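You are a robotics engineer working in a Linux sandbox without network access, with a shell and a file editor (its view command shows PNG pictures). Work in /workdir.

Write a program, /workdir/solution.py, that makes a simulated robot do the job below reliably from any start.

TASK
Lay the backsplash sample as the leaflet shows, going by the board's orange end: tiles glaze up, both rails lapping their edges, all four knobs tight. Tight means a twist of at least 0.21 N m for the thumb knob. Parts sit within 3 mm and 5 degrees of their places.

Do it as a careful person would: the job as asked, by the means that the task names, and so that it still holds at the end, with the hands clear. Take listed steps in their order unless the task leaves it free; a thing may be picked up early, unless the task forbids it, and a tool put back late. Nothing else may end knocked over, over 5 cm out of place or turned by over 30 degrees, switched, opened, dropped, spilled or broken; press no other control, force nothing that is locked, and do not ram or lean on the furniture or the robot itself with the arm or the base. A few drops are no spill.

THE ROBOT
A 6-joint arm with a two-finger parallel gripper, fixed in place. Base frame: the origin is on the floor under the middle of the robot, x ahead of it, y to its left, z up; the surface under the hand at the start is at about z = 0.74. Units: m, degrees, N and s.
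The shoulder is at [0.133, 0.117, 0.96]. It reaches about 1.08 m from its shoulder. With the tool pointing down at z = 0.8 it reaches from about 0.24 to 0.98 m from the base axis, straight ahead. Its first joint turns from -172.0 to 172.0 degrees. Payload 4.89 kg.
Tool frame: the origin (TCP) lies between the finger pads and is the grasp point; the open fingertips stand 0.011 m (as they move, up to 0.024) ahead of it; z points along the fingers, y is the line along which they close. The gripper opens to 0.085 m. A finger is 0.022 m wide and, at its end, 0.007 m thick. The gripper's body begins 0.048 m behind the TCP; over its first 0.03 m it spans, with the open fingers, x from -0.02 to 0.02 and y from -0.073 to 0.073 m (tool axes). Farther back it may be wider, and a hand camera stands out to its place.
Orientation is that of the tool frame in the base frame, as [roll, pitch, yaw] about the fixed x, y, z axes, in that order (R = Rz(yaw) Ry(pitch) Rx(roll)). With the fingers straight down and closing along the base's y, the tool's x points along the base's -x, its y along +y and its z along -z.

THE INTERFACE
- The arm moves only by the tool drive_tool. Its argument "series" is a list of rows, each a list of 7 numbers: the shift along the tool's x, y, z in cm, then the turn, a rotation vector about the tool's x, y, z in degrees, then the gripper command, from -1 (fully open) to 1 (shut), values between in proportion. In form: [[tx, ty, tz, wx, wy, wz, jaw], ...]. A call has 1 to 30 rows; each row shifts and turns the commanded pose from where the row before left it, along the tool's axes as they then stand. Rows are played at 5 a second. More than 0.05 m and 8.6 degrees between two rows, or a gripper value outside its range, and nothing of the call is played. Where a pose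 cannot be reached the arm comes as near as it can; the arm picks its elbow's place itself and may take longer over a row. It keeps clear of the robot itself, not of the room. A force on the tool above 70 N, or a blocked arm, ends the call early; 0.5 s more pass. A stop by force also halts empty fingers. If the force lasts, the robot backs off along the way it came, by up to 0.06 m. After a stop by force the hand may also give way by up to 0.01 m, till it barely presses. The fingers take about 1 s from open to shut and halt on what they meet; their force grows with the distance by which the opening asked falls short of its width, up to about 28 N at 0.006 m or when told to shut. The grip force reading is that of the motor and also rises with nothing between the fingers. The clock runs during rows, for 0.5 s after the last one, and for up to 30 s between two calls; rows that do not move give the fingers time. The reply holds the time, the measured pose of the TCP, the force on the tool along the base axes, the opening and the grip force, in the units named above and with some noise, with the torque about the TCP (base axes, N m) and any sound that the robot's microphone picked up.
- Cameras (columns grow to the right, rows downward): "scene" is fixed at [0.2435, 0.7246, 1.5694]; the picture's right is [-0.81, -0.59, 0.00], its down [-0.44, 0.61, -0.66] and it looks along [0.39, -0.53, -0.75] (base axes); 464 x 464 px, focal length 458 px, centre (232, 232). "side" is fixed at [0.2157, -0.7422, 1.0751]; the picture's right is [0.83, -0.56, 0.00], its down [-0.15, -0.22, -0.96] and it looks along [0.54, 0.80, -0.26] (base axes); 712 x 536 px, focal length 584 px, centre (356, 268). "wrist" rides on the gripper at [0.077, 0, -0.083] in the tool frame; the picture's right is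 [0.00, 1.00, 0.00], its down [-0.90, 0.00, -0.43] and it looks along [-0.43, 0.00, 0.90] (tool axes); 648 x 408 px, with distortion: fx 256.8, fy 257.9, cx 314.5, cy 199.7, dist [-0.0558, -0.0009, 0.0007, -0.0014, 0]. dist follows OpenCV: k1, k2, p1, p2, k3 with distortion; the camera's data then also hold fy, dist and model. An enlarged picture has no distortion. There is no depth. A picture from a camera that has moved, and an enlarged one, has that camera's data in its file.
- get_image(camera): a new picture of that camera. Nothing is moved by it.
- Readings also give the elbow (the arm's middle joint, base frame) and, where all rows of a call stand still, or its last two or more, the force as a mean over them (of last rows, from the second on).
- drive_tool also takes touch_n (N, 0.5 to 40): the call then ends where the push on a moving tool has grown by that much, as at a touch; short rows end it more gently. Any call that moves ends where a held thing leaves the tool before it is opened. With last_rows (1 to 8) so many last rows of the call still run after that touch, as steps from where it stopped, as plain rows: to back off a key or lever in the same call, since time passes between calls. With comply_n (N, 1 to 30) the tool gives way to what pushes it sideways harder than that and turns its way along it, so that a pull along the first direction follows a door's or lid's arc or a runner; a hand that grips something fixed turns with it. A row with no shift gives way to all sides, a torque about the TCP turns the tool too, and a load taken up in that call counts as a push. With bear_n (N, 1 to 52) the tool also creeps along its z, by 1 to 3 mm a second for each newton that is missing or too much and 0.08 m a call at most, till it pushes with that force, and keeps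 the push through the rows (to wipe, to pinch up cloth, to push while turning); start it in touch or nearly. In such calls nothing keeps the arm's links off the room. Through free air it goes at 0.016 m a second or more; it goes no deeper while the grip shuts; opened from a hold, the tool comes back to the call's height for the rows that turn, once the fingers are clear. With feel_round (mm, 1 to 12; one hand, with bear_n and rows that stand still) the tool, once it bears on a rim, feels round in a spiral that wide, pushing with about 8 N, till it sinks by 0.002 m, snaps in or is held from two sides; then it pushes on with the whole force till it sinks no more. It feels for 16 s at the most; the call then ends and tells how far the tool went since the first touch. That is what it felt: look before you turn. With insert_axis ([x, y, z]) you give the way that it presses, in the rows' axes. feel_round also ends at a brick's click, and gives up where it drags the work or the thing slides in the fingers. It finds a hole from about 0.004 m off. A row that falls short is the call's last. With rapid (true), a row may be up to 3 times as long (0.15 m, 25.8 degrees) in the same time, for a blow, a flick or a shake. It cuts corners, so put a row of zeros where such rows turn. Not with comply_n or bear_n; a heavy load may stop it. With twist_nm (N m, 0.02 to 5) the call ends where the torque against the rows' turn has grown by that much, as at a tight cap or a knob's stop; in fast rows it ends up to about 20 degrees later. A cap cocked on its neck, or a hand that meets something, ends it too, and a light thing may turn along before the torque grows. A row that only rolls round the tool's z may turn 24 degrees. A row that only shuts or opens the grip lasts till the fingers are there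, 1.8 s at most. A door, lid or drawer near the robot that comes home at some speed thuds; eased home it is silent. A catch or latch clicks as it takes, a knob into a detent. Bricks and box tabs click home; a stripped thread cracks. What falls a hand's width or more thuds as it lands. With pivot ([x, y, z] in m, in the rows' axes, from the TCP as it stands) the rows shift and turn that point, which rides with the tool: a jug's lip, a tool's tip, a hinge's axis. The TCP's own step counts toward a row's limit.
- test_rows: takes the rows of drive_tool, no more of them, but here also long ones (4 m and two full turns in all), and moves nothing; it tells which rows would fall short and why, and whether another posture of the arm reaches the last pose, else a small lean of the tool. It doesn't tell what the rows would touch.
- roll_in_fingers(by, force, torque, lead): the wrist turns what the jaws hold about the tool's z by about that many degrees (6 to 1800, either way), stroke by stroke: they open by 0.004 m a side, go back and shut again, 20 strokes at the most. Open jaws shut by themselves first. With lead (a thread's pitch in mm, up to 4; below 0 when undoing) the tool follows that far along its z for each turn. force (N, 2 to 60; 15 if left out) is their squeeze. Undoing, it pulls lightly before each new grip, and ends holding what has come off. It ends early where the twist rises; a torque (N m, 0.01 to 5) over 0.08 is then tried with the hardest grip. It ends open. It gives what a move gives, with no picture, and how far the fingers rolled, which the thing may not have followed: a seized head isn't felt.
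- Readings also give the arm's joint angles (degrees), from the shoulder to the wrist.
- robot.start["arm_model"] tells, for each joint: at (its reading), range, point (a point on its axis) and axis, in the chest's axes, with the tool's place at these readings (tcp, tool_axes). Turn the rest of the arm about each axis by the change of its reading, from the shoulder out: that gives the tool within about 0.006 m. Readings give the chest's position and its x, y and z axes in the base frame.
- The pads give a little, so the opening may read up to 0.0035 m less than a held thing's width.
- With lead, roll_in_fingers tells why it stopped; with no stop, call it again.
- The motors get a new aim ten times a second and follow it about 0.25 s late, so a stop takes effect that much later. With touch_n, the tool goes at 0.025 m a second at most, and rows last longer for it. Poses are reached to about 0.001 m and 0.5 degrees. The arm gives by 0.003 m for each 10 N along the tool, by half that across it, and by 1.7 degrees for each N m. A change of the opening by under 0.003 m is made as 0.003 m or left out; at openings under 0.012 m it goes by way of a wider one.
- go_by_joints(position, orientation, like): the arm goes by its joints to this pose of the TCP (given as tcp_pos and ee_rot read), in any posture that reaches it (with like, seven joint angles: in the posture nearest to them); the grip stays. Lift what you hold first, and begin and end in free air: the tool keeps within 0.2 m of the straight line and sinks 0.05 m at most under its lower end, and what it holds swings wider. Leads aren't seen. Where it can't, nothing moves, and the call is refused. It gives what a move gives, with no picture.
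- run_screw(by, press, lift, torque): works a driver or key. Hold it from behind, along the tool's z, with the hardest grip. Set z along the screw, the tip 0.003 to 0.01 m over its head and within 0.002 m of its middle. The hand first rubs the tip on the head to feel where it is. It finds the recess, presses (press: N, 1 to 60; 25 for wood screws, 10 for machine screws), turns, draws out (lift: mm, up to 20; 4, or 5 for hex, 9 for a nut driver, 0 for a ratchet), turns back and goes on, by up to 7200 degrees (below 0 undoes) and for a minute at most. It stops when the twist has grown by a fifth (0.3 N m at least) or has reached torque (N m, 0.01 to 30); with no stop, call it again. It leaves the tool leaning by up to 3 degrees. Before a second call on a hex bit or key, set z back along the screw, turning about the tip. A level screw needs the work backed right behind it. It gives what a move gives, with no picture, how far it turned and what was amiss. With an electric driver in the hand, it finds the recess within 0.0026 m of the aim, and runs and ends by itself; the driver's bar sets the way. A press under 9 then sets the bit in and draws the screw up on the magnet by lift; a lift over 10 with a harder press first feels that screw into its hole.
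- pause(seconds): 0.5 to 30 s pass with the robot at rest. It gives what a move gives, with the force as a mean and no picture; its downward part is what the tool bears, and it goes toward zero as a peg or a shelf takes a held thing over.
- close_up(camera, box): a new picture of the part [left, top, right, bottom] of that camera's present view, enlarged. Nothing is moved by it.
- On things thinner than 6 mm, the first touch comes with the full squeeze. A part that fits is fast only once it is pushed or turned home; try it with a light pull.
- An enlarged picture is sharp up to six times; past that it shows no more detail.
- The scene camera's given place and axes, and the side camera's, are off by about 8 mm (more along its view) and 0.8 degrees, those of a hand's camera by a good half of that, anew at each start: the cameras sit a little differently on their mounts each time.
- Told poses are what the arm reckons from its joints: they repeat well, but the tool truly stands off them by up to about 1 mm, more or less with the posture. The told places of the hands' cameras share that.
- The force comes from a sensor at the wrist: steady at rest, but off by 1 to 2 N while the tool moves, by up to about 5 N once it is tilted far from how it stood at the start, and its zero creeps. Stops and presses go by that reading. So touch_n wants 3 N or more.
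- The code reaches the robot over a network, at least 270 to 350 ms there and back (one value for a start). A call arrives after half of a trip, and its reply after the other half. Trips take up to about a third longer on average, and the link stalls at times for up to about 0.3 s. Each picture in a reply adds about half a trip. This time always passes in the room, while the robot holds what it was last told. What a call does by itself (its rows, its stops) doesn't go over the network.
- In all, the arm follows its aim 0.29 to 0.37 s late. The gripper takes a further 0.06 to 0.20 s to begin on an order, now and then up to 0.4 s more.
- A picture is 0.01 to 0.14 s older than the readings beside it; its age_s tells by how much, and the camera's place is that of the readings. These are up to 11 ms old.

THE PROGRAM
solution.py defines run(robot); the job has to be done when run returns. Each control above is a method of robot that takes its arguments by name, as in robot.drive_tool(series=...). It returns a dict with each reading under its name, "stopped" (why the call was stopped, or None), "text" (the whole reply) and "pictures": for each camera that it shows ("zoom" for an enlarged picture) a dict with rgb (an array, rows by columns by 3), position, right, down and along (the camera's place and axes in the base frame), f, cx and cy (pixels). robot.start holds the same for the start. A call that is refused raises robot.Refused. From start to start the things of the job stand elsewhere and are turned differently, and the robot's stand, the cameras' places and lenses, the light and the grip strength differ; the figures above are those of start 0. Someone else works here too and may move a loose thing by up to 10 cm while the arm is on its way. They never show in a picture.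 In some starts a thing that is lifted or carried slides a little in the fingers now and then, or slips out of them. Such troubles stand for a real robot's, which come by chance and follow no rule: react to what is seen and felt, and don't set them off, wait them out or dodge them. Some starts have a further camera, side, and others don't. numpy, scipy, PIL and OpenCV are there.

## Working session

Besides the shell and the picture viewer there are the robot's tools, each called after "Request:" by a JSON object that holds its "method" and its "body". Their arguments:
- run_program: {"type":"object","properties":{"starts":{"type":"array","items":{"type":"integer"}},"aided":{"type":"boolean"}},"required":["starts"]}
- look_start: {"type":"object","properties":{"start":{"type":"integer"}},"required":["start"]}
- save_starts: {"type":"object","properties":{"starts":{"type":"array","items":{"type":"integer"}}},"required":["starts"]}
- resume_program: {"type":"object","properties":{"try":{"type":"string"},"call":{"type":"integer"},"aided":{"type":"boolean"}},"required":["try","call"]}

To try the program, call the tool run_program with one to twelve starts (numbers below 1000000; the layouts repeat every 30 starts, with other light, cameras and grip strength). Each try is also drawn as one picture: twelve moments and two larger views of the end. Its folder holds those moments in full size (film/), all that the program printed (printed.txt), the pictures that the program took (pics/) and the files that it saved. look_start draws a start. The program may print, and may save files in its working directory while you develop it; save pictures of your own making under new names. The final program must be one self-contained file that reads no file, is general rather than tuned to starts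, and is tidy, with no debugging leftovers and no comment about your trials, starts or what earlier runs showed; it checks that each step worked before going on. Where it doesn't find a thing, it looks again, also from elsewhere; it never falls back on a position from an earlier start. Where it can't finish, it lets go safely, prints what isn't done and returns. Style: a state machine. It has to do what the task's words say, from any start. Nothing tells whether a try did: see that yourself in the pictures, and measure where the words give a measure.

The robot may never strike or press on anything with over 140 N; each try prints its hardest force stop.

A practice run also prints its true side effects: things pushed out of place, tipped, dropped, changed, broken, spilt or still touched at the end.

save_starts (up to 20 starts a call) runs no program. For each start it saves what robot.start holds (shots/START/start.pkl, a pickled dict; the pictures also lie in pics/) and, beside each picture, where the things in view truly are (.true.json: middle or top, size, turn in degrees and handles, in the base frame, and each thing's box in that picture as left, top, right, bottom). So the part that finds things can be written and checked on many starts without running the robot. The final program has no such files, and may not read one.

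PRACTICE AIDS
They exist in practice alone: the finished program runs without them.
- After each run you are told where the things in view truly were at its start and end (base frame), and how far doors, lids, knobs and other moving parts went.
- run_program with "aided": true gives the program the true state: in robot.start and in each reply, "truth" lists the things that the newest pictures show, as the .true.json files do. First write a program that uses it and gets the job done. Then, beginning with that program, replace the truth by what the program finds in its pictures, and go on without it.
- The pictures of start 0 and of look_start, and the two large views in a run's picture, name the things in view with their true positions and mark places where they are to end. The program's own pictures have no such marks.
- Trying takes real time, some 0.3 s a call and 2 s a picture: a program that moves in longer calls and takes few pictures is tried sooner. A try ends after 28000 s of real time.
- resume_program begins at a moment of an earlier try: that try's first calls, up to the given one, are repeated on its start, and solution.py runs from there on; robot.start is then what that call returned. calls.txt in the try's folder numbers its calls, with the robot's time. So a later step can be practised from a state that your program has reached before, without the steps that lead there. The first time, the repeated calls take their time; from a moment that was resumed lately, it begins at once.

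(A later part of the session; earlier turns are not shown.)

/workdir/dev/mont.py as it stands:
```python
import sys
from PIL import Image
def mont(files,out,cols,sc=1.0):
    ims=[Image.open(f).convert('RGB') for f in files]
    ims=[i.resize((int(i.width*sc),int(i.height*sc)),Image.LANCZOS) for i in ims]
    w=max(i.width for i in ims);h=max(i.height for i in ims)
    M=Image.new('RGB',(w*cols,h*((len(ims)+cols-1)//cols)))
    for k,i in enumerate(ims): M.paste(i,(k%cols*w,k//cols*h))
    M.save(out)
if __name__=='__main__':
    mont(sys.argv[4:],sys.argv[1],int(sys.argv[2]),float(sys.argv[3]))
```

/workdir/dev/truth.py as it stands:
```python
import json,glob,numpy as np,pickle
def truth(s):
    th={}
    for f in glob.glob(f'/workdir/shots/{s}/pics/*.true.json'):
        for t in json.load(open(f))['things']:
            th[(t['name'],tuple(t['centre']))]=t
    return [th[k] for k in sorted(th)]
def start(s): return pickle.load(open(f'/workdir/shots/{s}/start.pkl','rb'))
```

View /tmp/m.png

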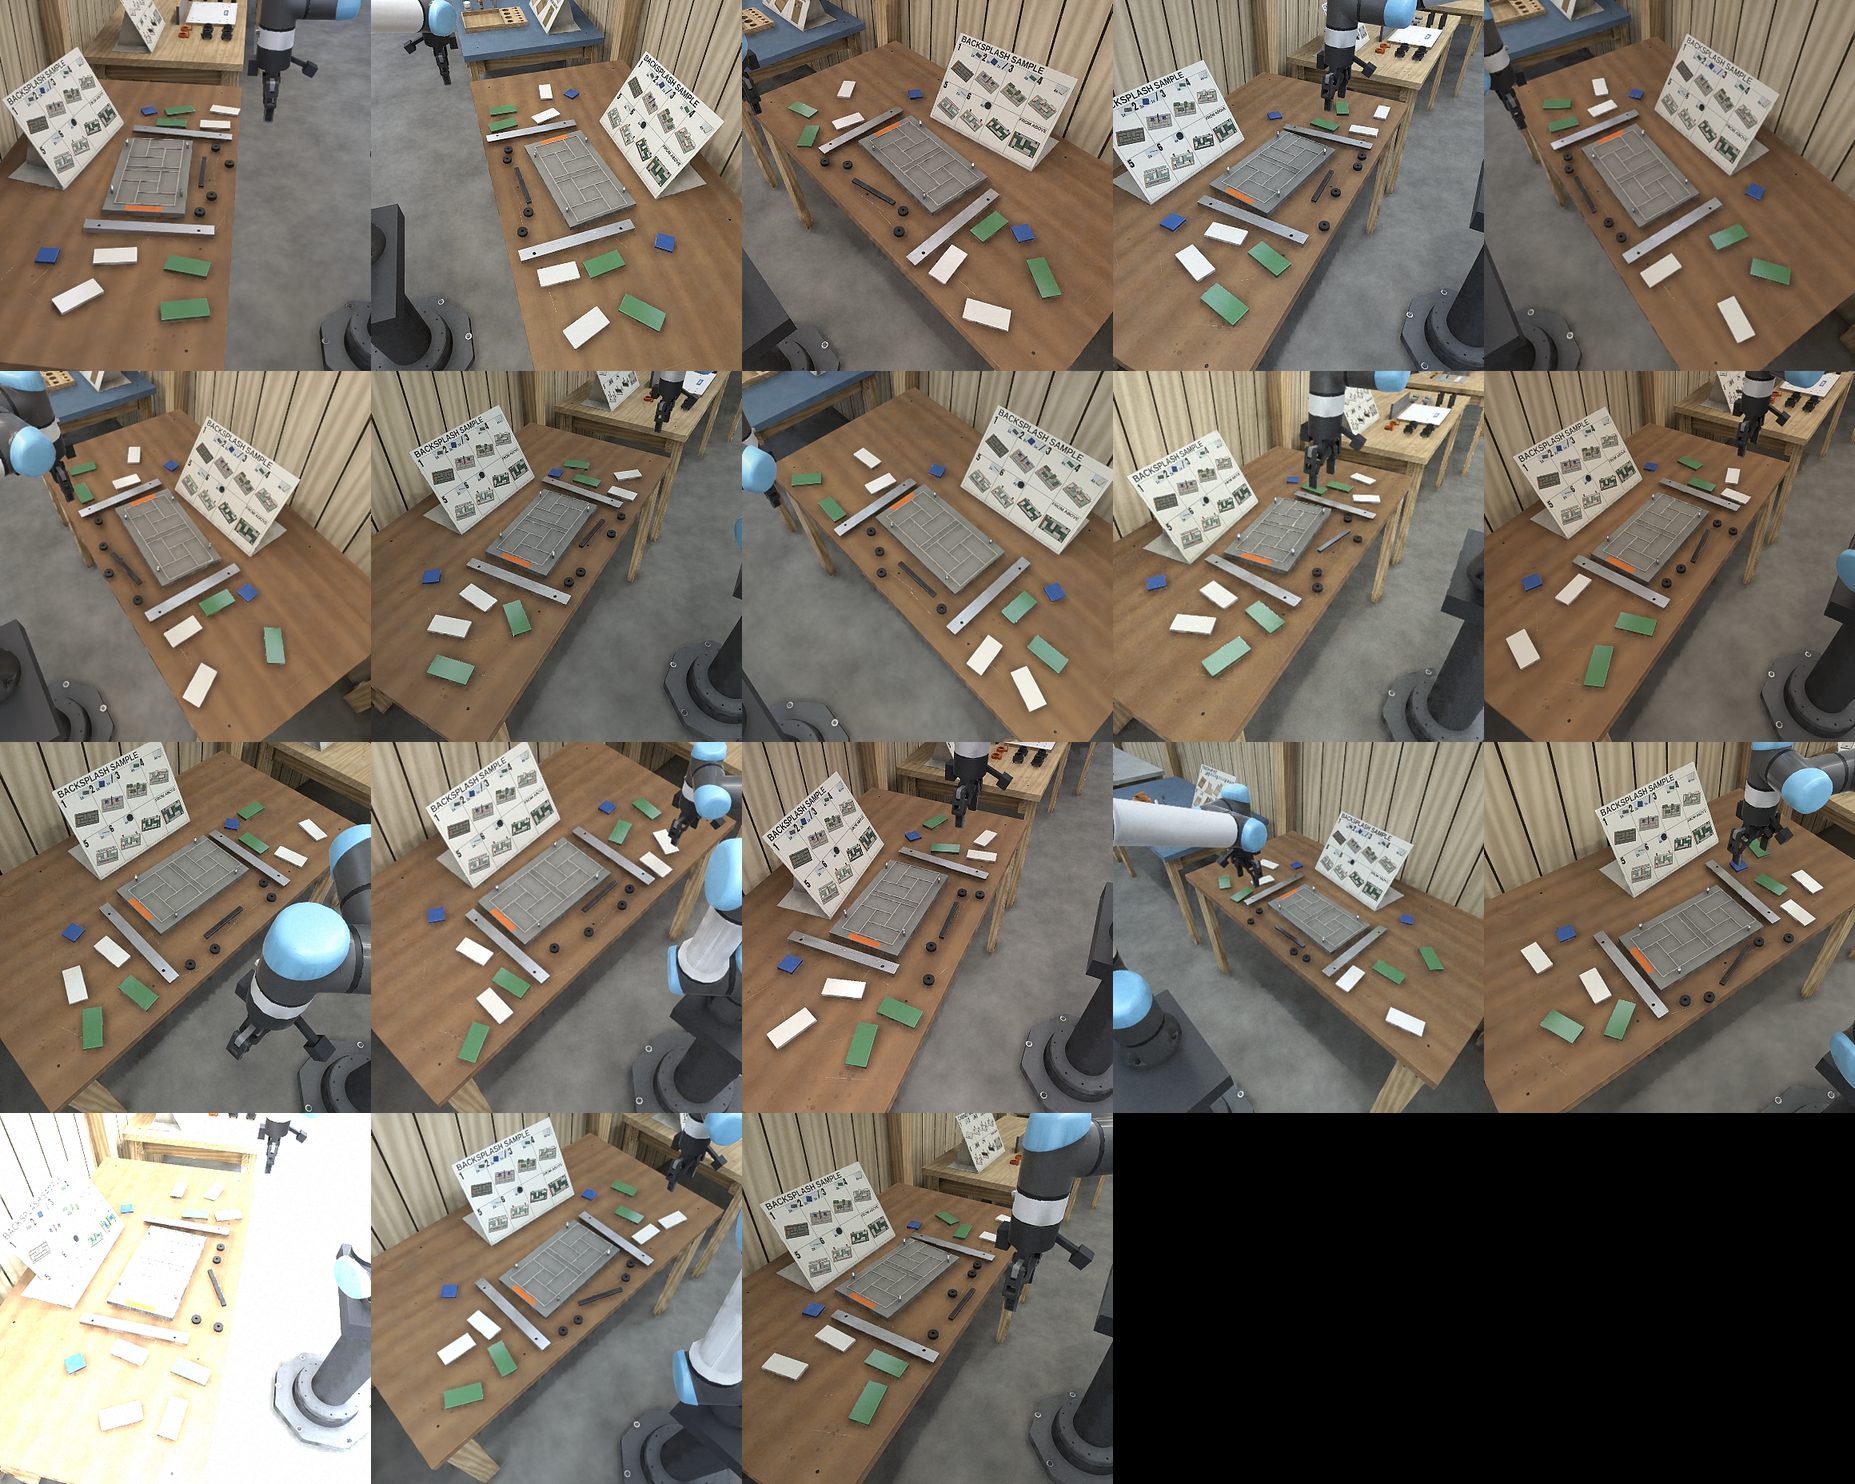

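```bash
cd /workdir; python3 dev/mont.py /tmp/m.png 4 0.7 $(for s in $(seq 12 29); do echo shots/$s/pics/000_wrist.png; done) shots/27/pics/000_side.png
cat > /tmp/a.py <<'E'
import sys; sys.path.insert(0,'/workdir/dev')
from truth import *
import cv2
out=[]
for s in range(30):
    T=truth(s); d=start(s)
    b=[t for t in T if 'board' in t['name']][0]
    p=d['pictures']['scene']
    # plane of the leaflet, guessed
    a,c=np.meshgrid(np.linspace(0.28,-0.28,360),np.linspace(0.36,-0.05,264))
    al=np.radians(50)
    X=np.stack([b['centre'][0]+0.16+c*np.cos(al),b['centre'][1]+a,0.74+c*np.sin(al)],-1)-p['position']
    z=X@p['along']; u=(X@p['right'])/z*p['f']+p['cx']; v=(X@p['down'])/z*p['f']+p['cy']
    out.append(cv2.remap(p['rgb'],u.astype('f4'),v.astype('f4'),cv2.INTER_CUBIC))
M=np.vstack([np.hstack(out[i*5:i*5+5]) for i in range(6)])
cv2.imwrite('/tmp/m2.png',M[...,::-1])
E
python3 /tmp/a.py
```

```text
(no output)
```

View /tmp/m.png

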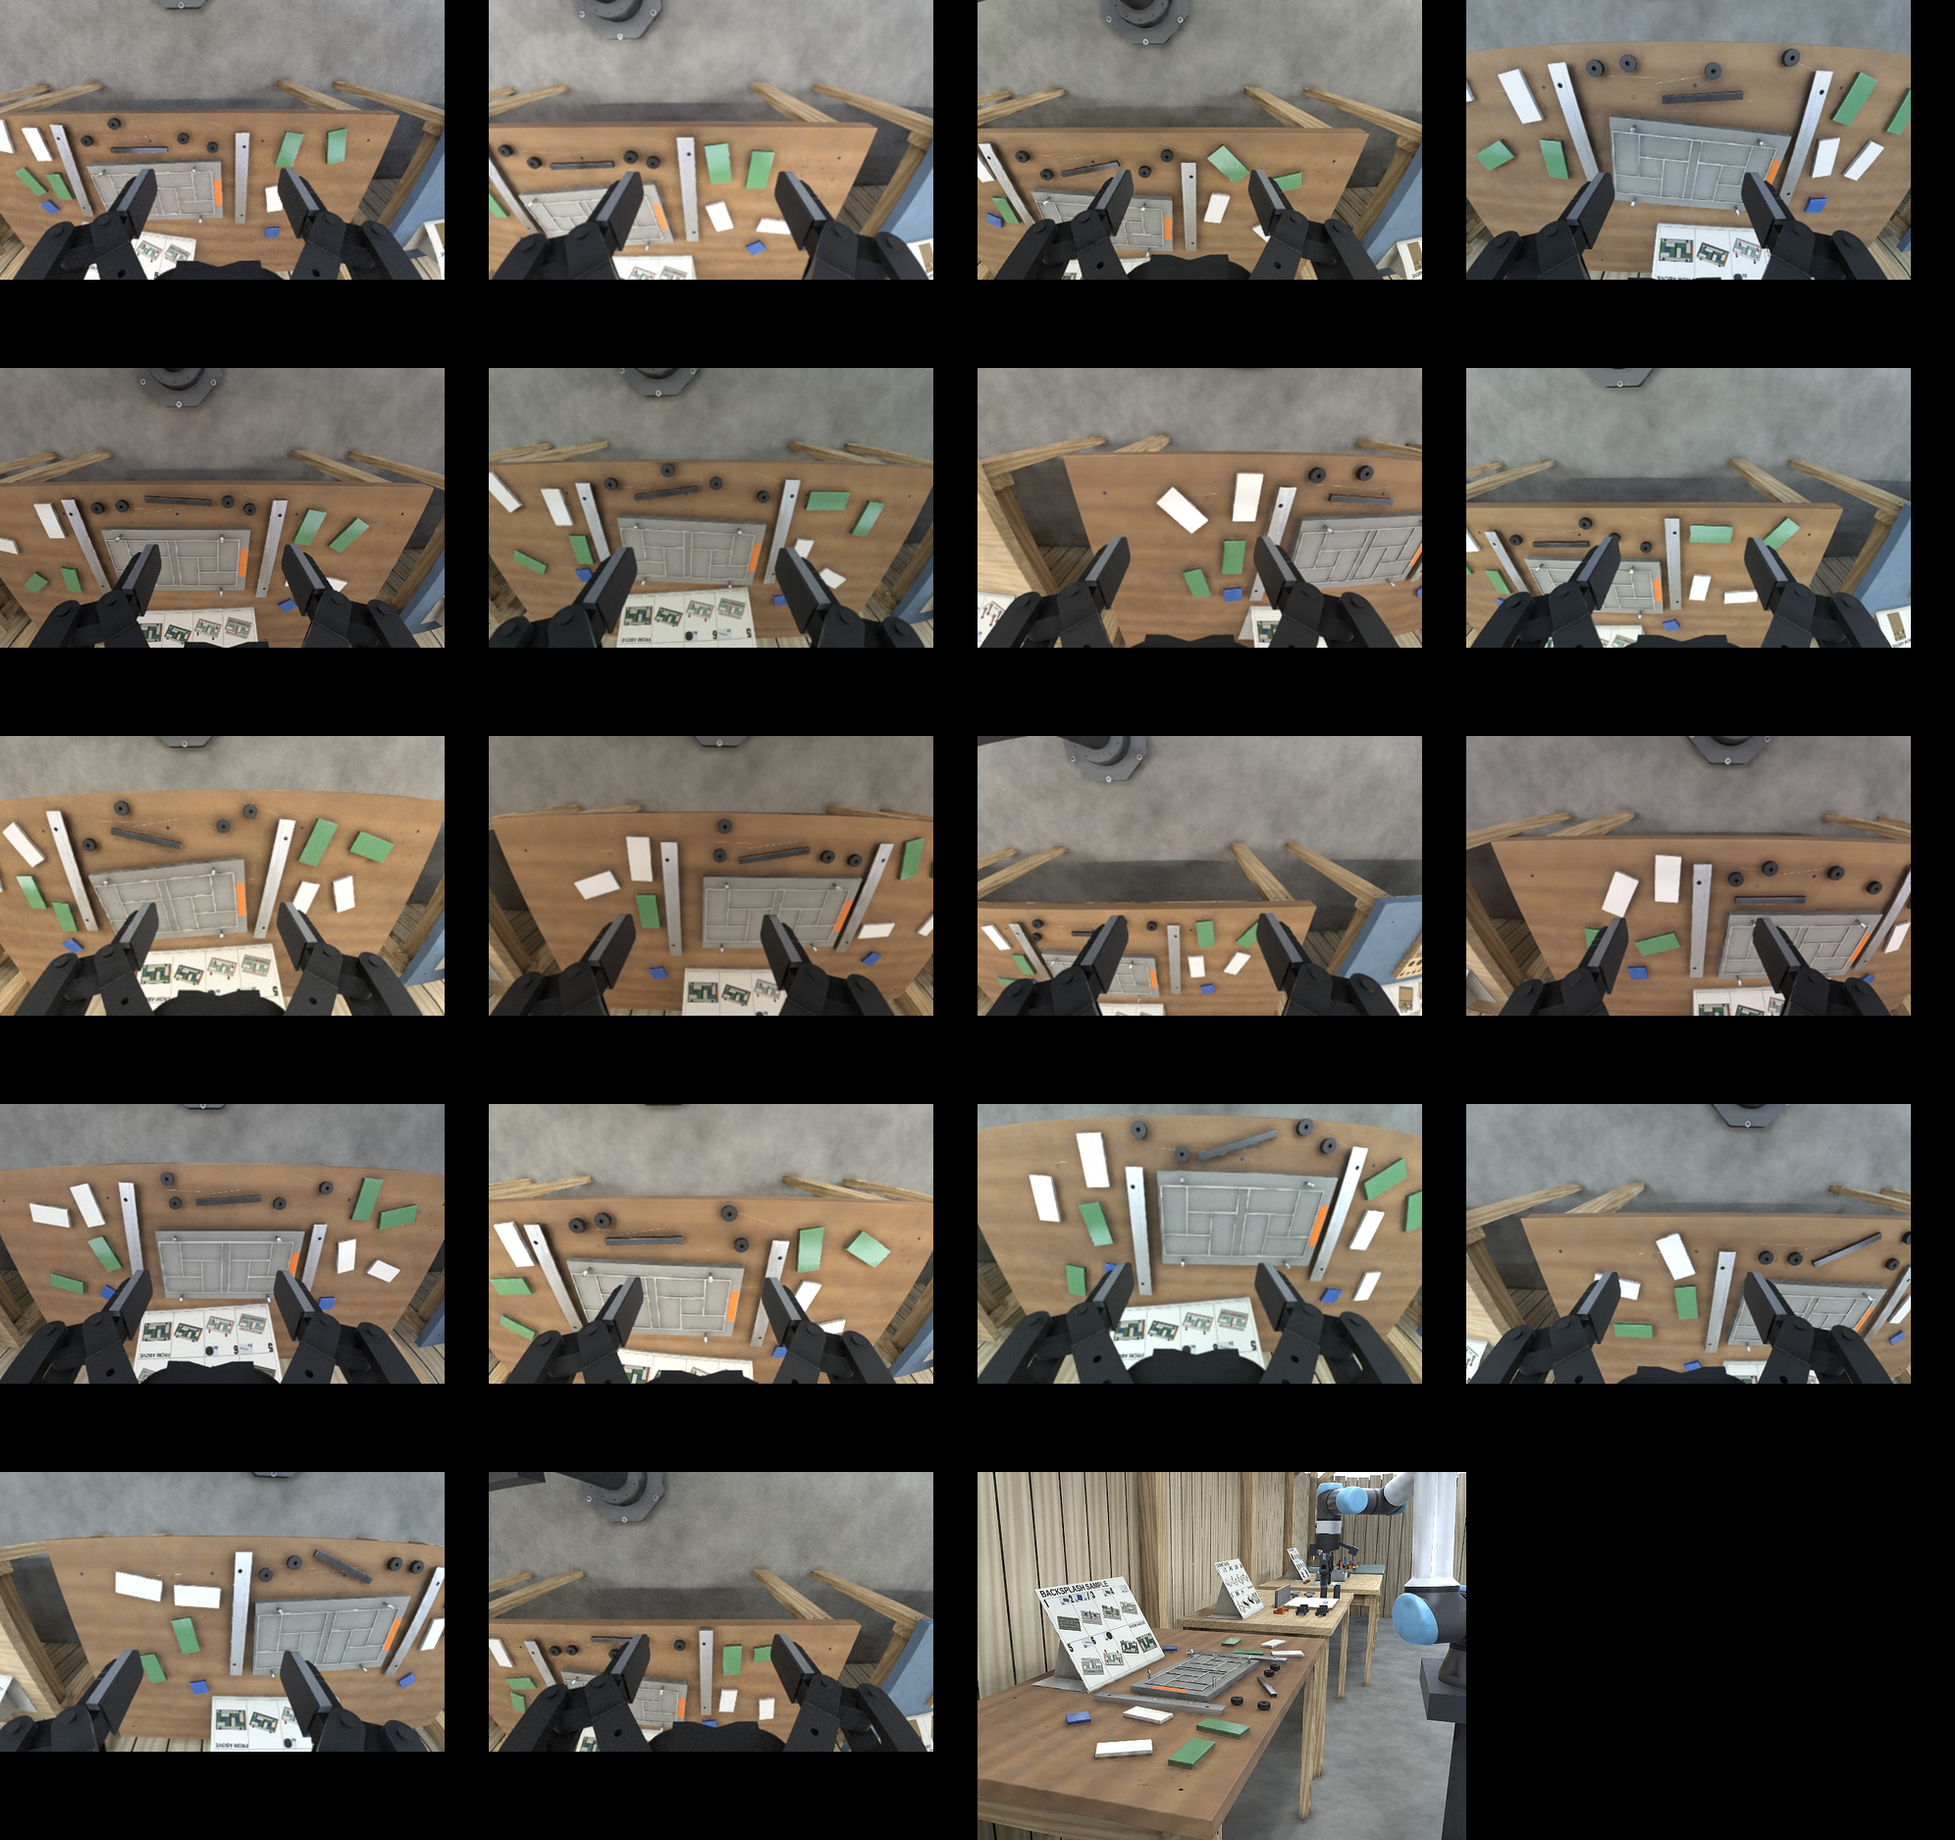

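View /tmp/m2.png

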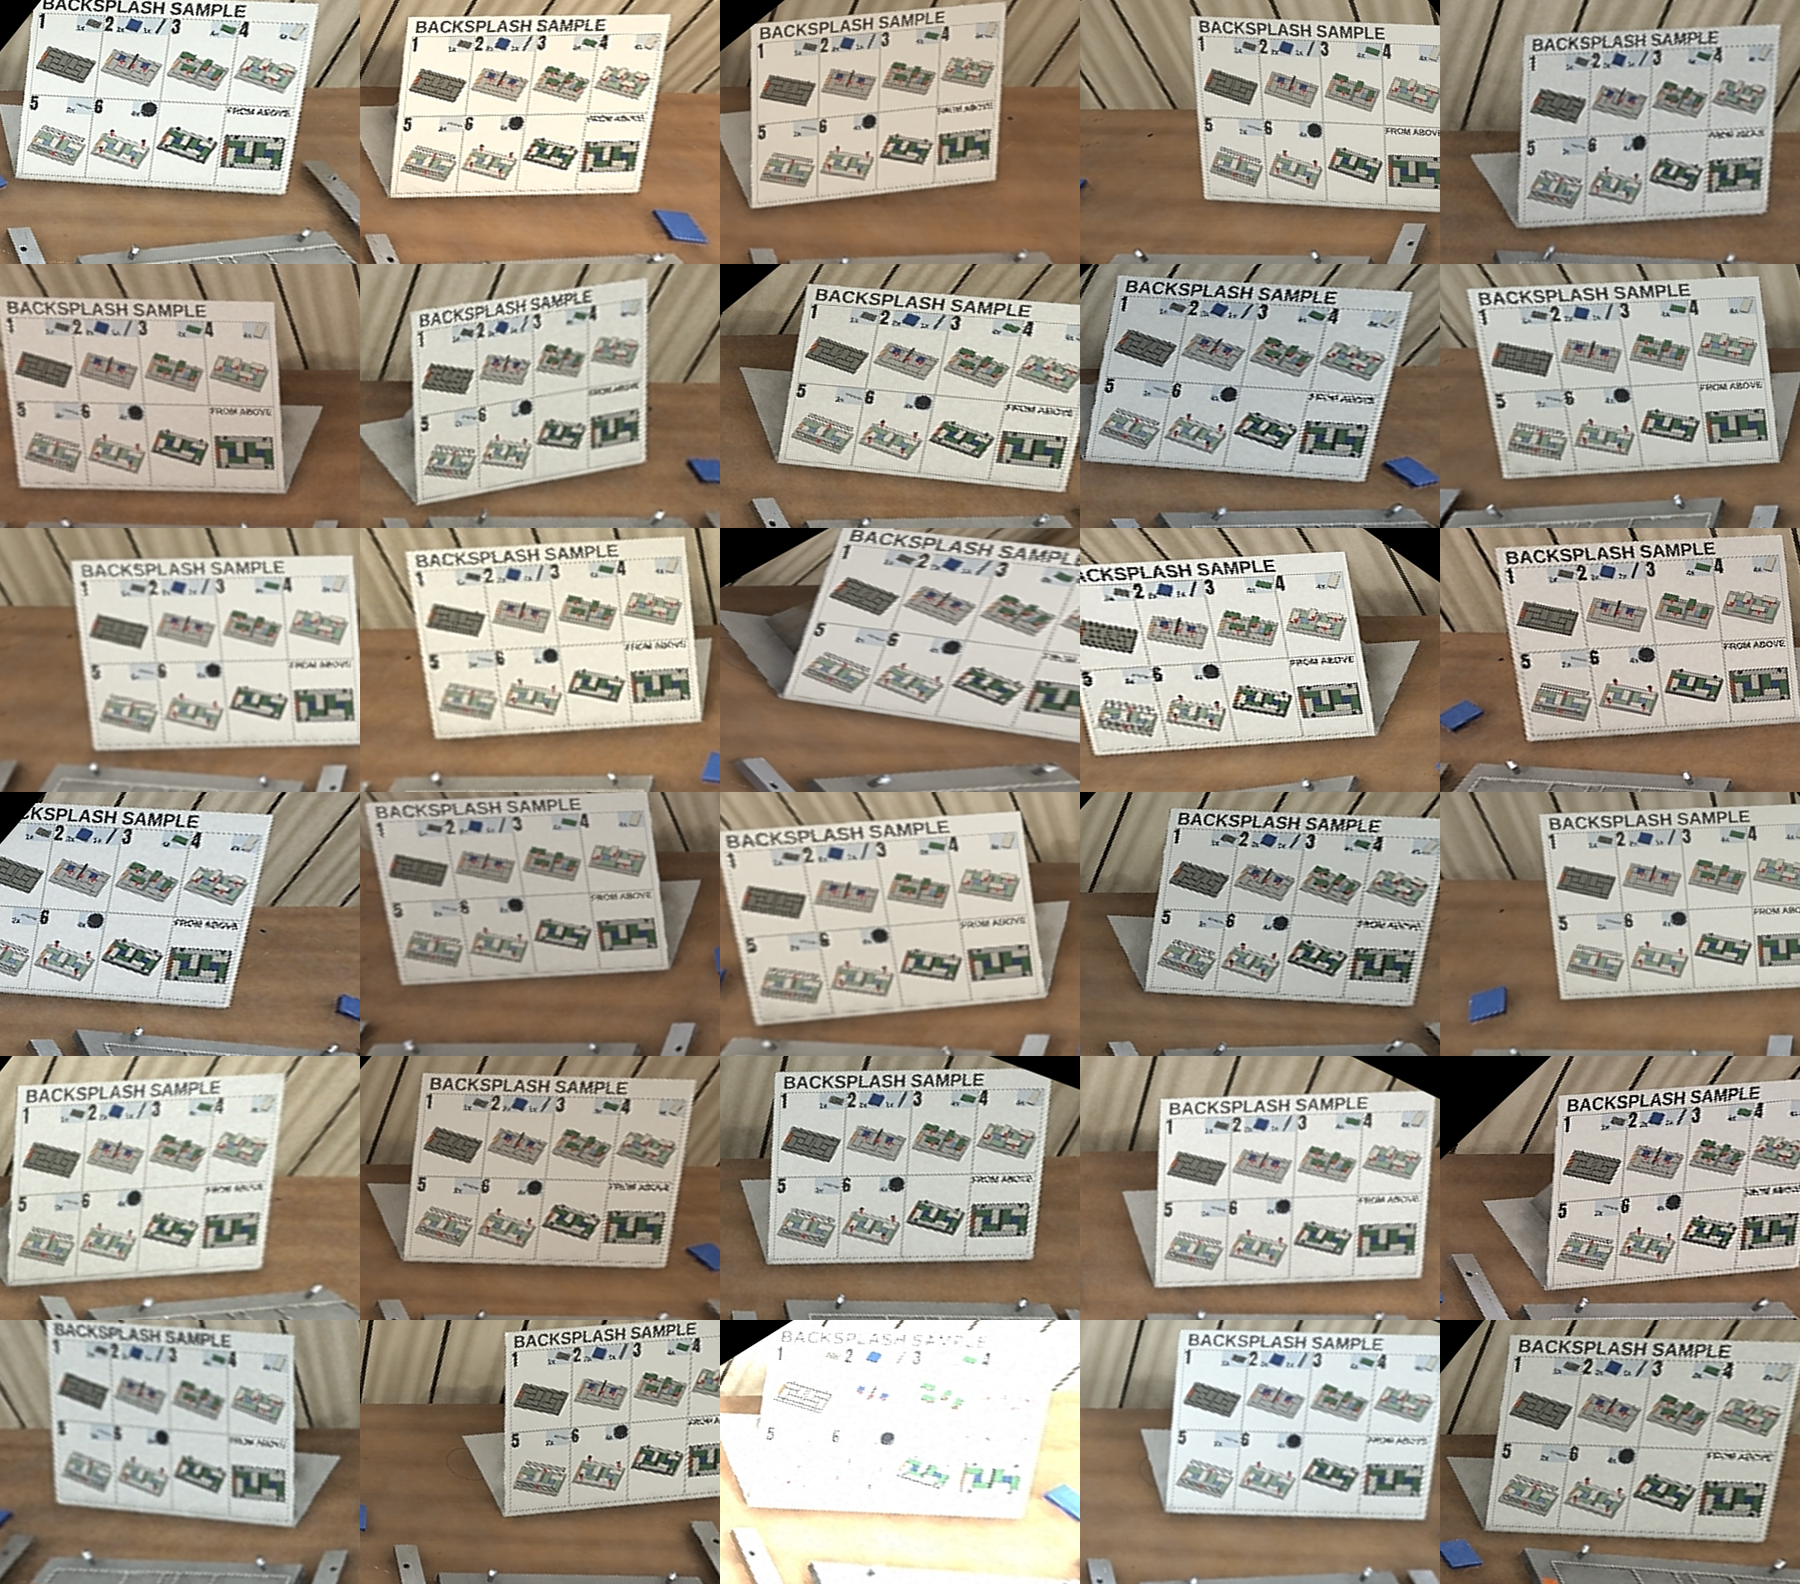

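```bash
cd /workdir; cat > /tmp/a.py <<'E'
import sys; sys.path.insert(0,'/workdir/dev')
from truth import *
from scipy.spatial.transform import Rotation as Rot
np.set_printoptions(precision=4,suppress=True,linewidth=200)
for s in range(0,30,2):
    d=start(s); p=d['pictures']['wrist']
    R=Rot.from_euler('xyz',d['ee_rot'],degrees=True).as_matrix()
    print(s,R.T@(p['position']-d['tcp_pos']),R.T@p['along'],R.T@p['right'],p['f'],p['fy'],p['cx'],p['cy'],p['dist'],p['rgb'].shape,d['tcp_pos'])
E
python3 /tmp/a.py
cat > solution.py <<'E'
import numpy as np, pickle
from scipy.spatial.transform import Rotation as Rot
np.set_printoptions(precision=4,suppress=True,linewidth=200)
def Rz(a): return Rot.from_euler('z',a,degrees=True).as_matrix()
DOWN=np.diag([-1.,1,-1])
def run(robot):
    S={'r':robot.start,'jaw':-1}
    def pose():
        r=S['r']; return np.array(r['tcp_pos']),Rot.from_euler('xyz',r['ee_rot'],degrees=True).as_matrix()
    def rows(p,R,step=0.04,ang=8):
        p0,R0=pose(); rv=Rot.from_matrix(R0.T@R).as_rotvec(degrees=True)
        n=int(max(1,np.ceil(np.linalg.norm(p-p0)/step),np.ceil(np.linalg.norm(rv)/ang)))
        out=[];Rc=R0
        for i in range(n):
            out.append([*(Rc.T@(p-p0)/n*100),*(rv/n),S['jaw']]); Rc=Rc@Rot.from_rotvec(rv/n,degrees=True).as_matrix()
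        return [[float(x) for x in r] for r in out]
    def drive(series,**k):
        S['r']=robot.drive_tool(series=series,**k); return S['r']
    def still(n=2): return [[0,0,0,0,0,0,S['jaw']]]*n
    def err(p,R,tag):
        p0,R0=pose(); r=S['r']; print(tag,r['time_s'],(p0-p)*1000,Rot.from_matrix(R0@R.T).as_rotvec(degrees=True),r['contact_force'],r['stopped'])
    def move(p,R,n=2):
        p=np.array(p,float)
        for i in range(n):
            drive(rows(p,R)); err(p,R,'move%d'%i)
        drive(still()); err(p,R,' still')
    shots=[]
    def shot(box):
        r=robot.close_up(camera='wrist',box=box); shots.append((dict(S['r'],pictures=None),r['pictures']['zoom'])); print([k for k in r],r['text'])
    c=np.array([0.78,0.091,0.86])
    move(c,DOWN)
    shot([160,60,488,266])
    for a in (90,170,-90,-170,0):
        if a==-90: move(c,DOWN,1)
        move(c-[0.05,0,0],Rz(a)@DOWN); shot([160,60,488,266])
    for dy in(-0.12,0,0.12):
      for dx in(-0.06,0.09):
        move(c+[dx,dy,-0.02],DOWN); shot([160,60,488,266])
    # small steps
    p,R=pose()
    for d in (0.01,0.01,0.02,0.02,0.05,-0.01,-0.02,-0.05):
        drive([[d,d,d,0,0,d*5,-1]]); err(p,R,'small %g'%d)
    # touch table with widths
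    q=np.array([0.70,-0.42,0.80])
    move([0.70,-0.42,0.86],DOWN,1)
    for jaw in(-1,-0.6,-0.2,0.3,0.6,1):
        S['jaw']=jaw; drive(still(6))
        move([0.70,-0.42,0.775],DOWN,1)
        r=drive([[0,0,0.1,0,0,0,jaw]]*30,touch_n=3); print('touch',jaw,r['width'],r['finger_force'],r['tcp_pos'],r['contact_force'],r['stopped'],r['time_s'])
        r=drive(still(3)); print('   ',r['tcp_pos'],r.get('mean force'))
        if jaw==1: print(r['text'])
        move([0.70,-0.42,0.79],DOWN,1)
    move([0.70,0.0,0.85],DOWN,1)
    for x in(0.97,0.98,0.985,0.99,1.0):
        p0,R0=pose(); d=R0.T@(np.array([x,0,0.79])-p0)*100
        print(x,robot.test_rows(series=[[*map(float,d),0,0,0,1]])['text'])
    pickle.dump(shots,open('shots_a.pkl','wb'))
E
```

```text
0 [ 0.0766  0.     -0.083 ] [-0.4288  0.0006  0.9034] [-0.0004  1.     -0.0009] 256.8 257.9 314.5 199.7 [-0.0558 -0.0009  0.0007 -0.0014  0.    ] (408, 648, 3) [0.5712, -0.1585, 1.062]
2 [ 0.0769  0.0002 -0.0832] [-0.4308  0.0002  0.9025] [ 0.0002  1.     -0.0002] 256.8 257.9 314.5 199.7 [-0.0558 -0.0009  0.0007 -0.0014  0.    ] (408, 648, 3) [0.4824, -0.1004, 1.024]
4 [ 0.0767 -0.0002 -0.0833] [-0.4286  0.0006  0.9035] [ 0.0002  1.     -0.0007] 256.8 257.9 314.5 199.7 [-0.0558 -0.0009  0.0007 -0.0014  0.    ] (408, 648, 3) [0.5579, -0.0533, 1.06]
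6 [ 0.0773 -0.     -0.0833] [-0.4306  0.0009  0.9026] [-0.0004  1.     -0.0011] 256.8 257.9 314.5 199.7 [-0.0558 -0.0009  0.0007 -0.0014  0.    ] (408, 648, 3) [0.4693, -0.0505, 1.0085]
8 [ 0.077   0.0003 -0.0831] [-0.4321 -0.0003  0.9018] [0.0008 1.     0.0005] 256.8 257.9 314.5 199.7 [-0.0558 -0.0009  0.0007 -0.0014  0.    ] (408, 648, 3) [0.5079, -0.1373, 1.0218]
10 [ 0.0769 -0.0001 -0.0833] [-0.4313  0.0003  0.9023] [-0.0013  1.     -0.001 ] 256.8 257.9 314.5 199.7 [-0.0558 -0.0009  0.0007 -0.0014  0.    ] (408, 648, 3) [0.4864, 0.3045, 1.0887]
12 [ 0.077   0.0002 -0.0835] [-0.4302  0.0003  0.9027] [ 0.0007  1.     -0.    ] 256.8 257.9 314.5 199.7 [-0.0558 -0.0009  0.0007 -0.0014  0.    ] (408, 648, 3) [0.5307, 0.1808, 1.0777]
14 [ 0.0772 -0.0003 -0.0832] [-0.4321  0.0015  0.9018] [ 0.001   1.     -0.0012] 256.8 257.9 314.5 199.7 [-0.0558 -0.0009  0.0007 -0.0014  0.    ] (408, 648, 3) [0.3596, 0.2473, 1.0116]
16 [ 0.0768 -0.     -0.0832] [-0.4308  0.0012  0.9024] [ 0.0017  1.     -0.0006] 256.8 257.9 314.5 199.7 [-0.0558 -0.0009  0.0007 -0.0014  0.    ] (408, 648, 3) [0.3875, 0.2028, 1.0494]
18 [ 0.0768 -0.0001 -0.083 ] [-0.4295 -0.0002  0.9031] [0.0007 1.     0.0005] 256.8 257.9 314.5 199.7 [-0.0558 -0.0009  0.0007 -0.0014  0.    ] (408, 648, 3) [0.5581, -0.275, 0.9954]
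20 [ 0.077  -0.0005 -0.0831] [-0.4309 -0.0006  0.9024] [-0.0018  1.     -0.0002] 256.8 257.9 314.5 199.7 [-0.0558 -0.0009  0.0007 -0.0014  0.    ] (408, 648, 3) [0.5179, 0.1607, 1.0511]
22 [ 0.077   0.0002 -0.0833] [-0.4299 -0.0002  0.9029] [-0.0007  1.     -0.0001] 256.8 257.9 314.5 199.7 [-0.0558 -0.0009  0.0007 -0.0014  0.    ] (408, 648, 3) [0.3575, 0.4626, 1.0725]
24 [ 0.0769  0.0001 -0.0832] [-0.4301  0.0021  0.9028] [ 0.0013  1.     -0.0016] 256.8 257.9 314.5 199.7 [-0.0558 -0.0009  0.0007 -0.0014  0.    ] (408, 648, 3) [0.5563, 0.0643, 1.0875]
26 [ 0.0781  0.     -0.0829] [-0.4292  0.      0.9032] [0.0003 1.     0.    ] 256.8 257.9 314.5 199.7 [-0.0558 -0.0009  0.0007 -0.0014  0.    ] (408, 648, 3) [0.5863, -0.0008, 1.053]
28 [ 0.077  -0.     -0.0832] [-0.4301 -0.0002  0.9028] [-0.0001  1.      0.0002] 256.8 257.9 314.5 199.7 [-0.0558 -0.0009  0.0007 -0.0014  0.    ] (408, 648, 3) [0.544, -0.2975, 1.0598]
```

Request:
{"method": "run_program", "body": {"starts": [0], "aided": true}}

```text
start 0: the program ran to its end; ended at 179 s after 109 calls; force stops 0; side effects: none; picture: runs/004_start0/film.png
truly, at the start (base frame, m): tile sample board middle [0.78, 0.091, 0.764], turned -84.0 degrees; black liner tile middle [0.619, 0.07, 0.746], turned 2.0 degrees; blue square tile middle [1.034, 0.387, 0.746], turned 115.0 degrees; green long tile middle [0.645, 0.433, 0.746], turned 1.0 degrees; green long tile middle [0.664, 0.563, 0.746], turned -102.0 degrees; white long tile middle [0.814, 0.455, 0.746], turned 17.0 degrees; white long tile middle [0.776, 0.569, 0.746], turned 97.0 degrees; blue square tile middle [0.887, -0.248, 0.746], turned -115.0 degrees; white long tile middle [0.647, -0.184, 0.746], turned 12.0 degrees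; white long tile middle [0.634, -0.29, 0.746], turned 170.0 degrees; green long tile middle [0.785, -0.225, 0.746], turned 0.0 degrees; green long tile middle [0.829, -0.35, 0.746], turned -158.0 degrees; edge rail middle [0.755, 0.354, 0.748], turned -177.0 degrees; edge rail middle [0.894, -0.165, 0.748], turned 1.0 degrees; thumb knob middle [0.614, 0.292, 0.748], turned -99.0 degrees; thumb knob middle [0.611, 0.209, 0.748], turned -170.0 degrees
truly, at the end (base frame, m): tile sample board middle [0.78, 0.091, 0.764], turned -84.0 degrees; black liner tile middle [0.619, 0.07, 0.746], turned 2.0 degrees; blue square tile middle [1.034, 0.387, 0.746], turned 115.0 degrees; green long tile middle [0.645, 0.433, 0.746], turned 1.0 degrees; green long tile middle [0.664, 0.563, 0.746], turned -102.0 degrees; white long tile middle [0.814, 0.455, 0.746], turned 17.0 degrees; white long tile middle [0.776, 0.569, 0.746], turned 97.0 degrees; blue square tile middle [0.887, -0.248, 0.746], turned -115.0 degrees; white long tile middle [0.647, -0.184, 0.746], turned 12.0 degrees; white long tile middle [0.634, -0.29, 0.746], turned 170.0 degrees; green long tile middle [0.785, -0.225, 0.746], turned 0.0 degrees; green long tile middle [0.829, -0.35, 0.746], turned -158.0 degrees; edge rail middle [0.755, 0.354, 0.748], turned -177.0 degrees; edge rail middle [0.894, -0.165, 0.748], turned 1.0 degrees; thumb knob middle [0.614, 0.292, 0.748], turned -99.0 degrees; thumb knob middle [0.611, 0.209, 0.748], turned -170.0 degrees
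8, 0.36]
move0 145.2 [ 0.3 -0.3  0.6] [-0.1992  0.3005 -0.2995] [-0.1, 0.2, 0.2] None
 still 146.6 [ 0.2 -0.3  0.5] [-0.1992  0.3005 -0.2995] [0.1, 0.0, -0.3] None
move0 150.3 [-0.2  0.3 -0.4] [ 0.1003 -0.0997  0.3001] [0.3, -0.2, -0.3] None
 still 151.7 [-0.2  0.3 -0.3] [ 0.1003 -0.0997  0.3001] [0.3, 0.2, -0.3] None
touch 0.6 0.0172 0.0 [0.6999, -0.4199, 0.7642] [0.3, -0.1, 0.7] stopped in row 13: the force on the tool changed by as much as was asked; the commanded pose now lies on the row's line, as far along as the tool got 155.1
    [0.6999, -0.4199, 0.7642] [0.27, 0.05, 0.41]
move0 157.8 [-0.3  0.3 -0.7] [ 0.1002 -0.0998  0.2001] [0.2, -0.1, -0.7] None
 still 159.2 [-0.3  0.3 -0.6] [ 0.1003 -0.0997  0.3001] [0.3, -0.1, -0.4] None
move0 163.0 [0.1 0.1 0.2] [-0.1992  0.3005 -0.2995] [-0.2, 0.1, 0.1] None
 still 164.3 [0.1 0.2 0.4] [-0.1992  0.3005 -0.2995] [-0.1, -0.1, -0.1] None
touch 1 0.0 20.2 [0.7002, -0.4199, 0.7639] [0.7, 0.3, 0.5] stopped in row 15: the force on the tool changed by as much as was asked; the commanded pose now lies on the row's line, as far along as the tool got 168.2
    [0.7002, -0.4199, 0.7639] [0.42, 0.27, 0.09]
time_s: 169.8
tcp_pos: [0.7002, -0.4199, 0.7639]
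ee_rot: [-179.8, -0.3, 179.7]
contact_force: [0.5, 0.5, 0.1]
mean force: [0.42, 0.27, 0.09]
wrist_torque: [-0.06, 0.04, 0.03]
width: 0.0
finger_force: 20.5
joint angles: [-43.2, 51.1, 0.0, 73.3, 124.3, 90.3, -43.0]
elbow: [0.3061, -0.2211, 1.227]
joints allow a turn about the tool's z of: [210.0, -130.0]
chest position: [0.0001, 0.0, 0.9597]
chest axes: [[1.0, 0.0, 0.0], [0.0, 1.0, 0.0], [0.0, 0.0, 1.0]]
move0 170.9 [ 0.   0.  -0.2] [ 0.0995 -0.2003 -0.2998] [0.4, -0.2, -0.5] None
 still 172.3 [ 0.   0.  -0.2] [ 0.0997 -0.1003 -0.2999] [0.4, 0.0, -0.5] None
move0 175.5 [-3.2  0.3 -0.5] [-0.1998 -0.2002  0.0997] [0.3, -0.2, -0.3] None
 still 176.9 [-3.2 -0.1 -0.6] [ 0.0003 -0.2     0.2   ] [0.6, -0.4, -0.3] None
0.97 every row is in reach
0.98 every row is in reach
0.985 every row is in reach
0.99 would fall short: row 1 (row 1: joint 3 at its end (1 is at the shoulder); short by 0.006 m and 0.0 degrees; no clear posture reaches the last pose from here; it does with the tool turned by [21.0, -21.0, 0.0] degrees about the base axes)
1.0 would fall short: row 1 (row 1: joint 3 at its end (1 is at the shoulder); short by 0.016 m and 0.0 degrees; no clear posture reaches the last pose from here; it does with the tool turned by [21.0, -21.0, 0.0] degrees about the base axes)
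```

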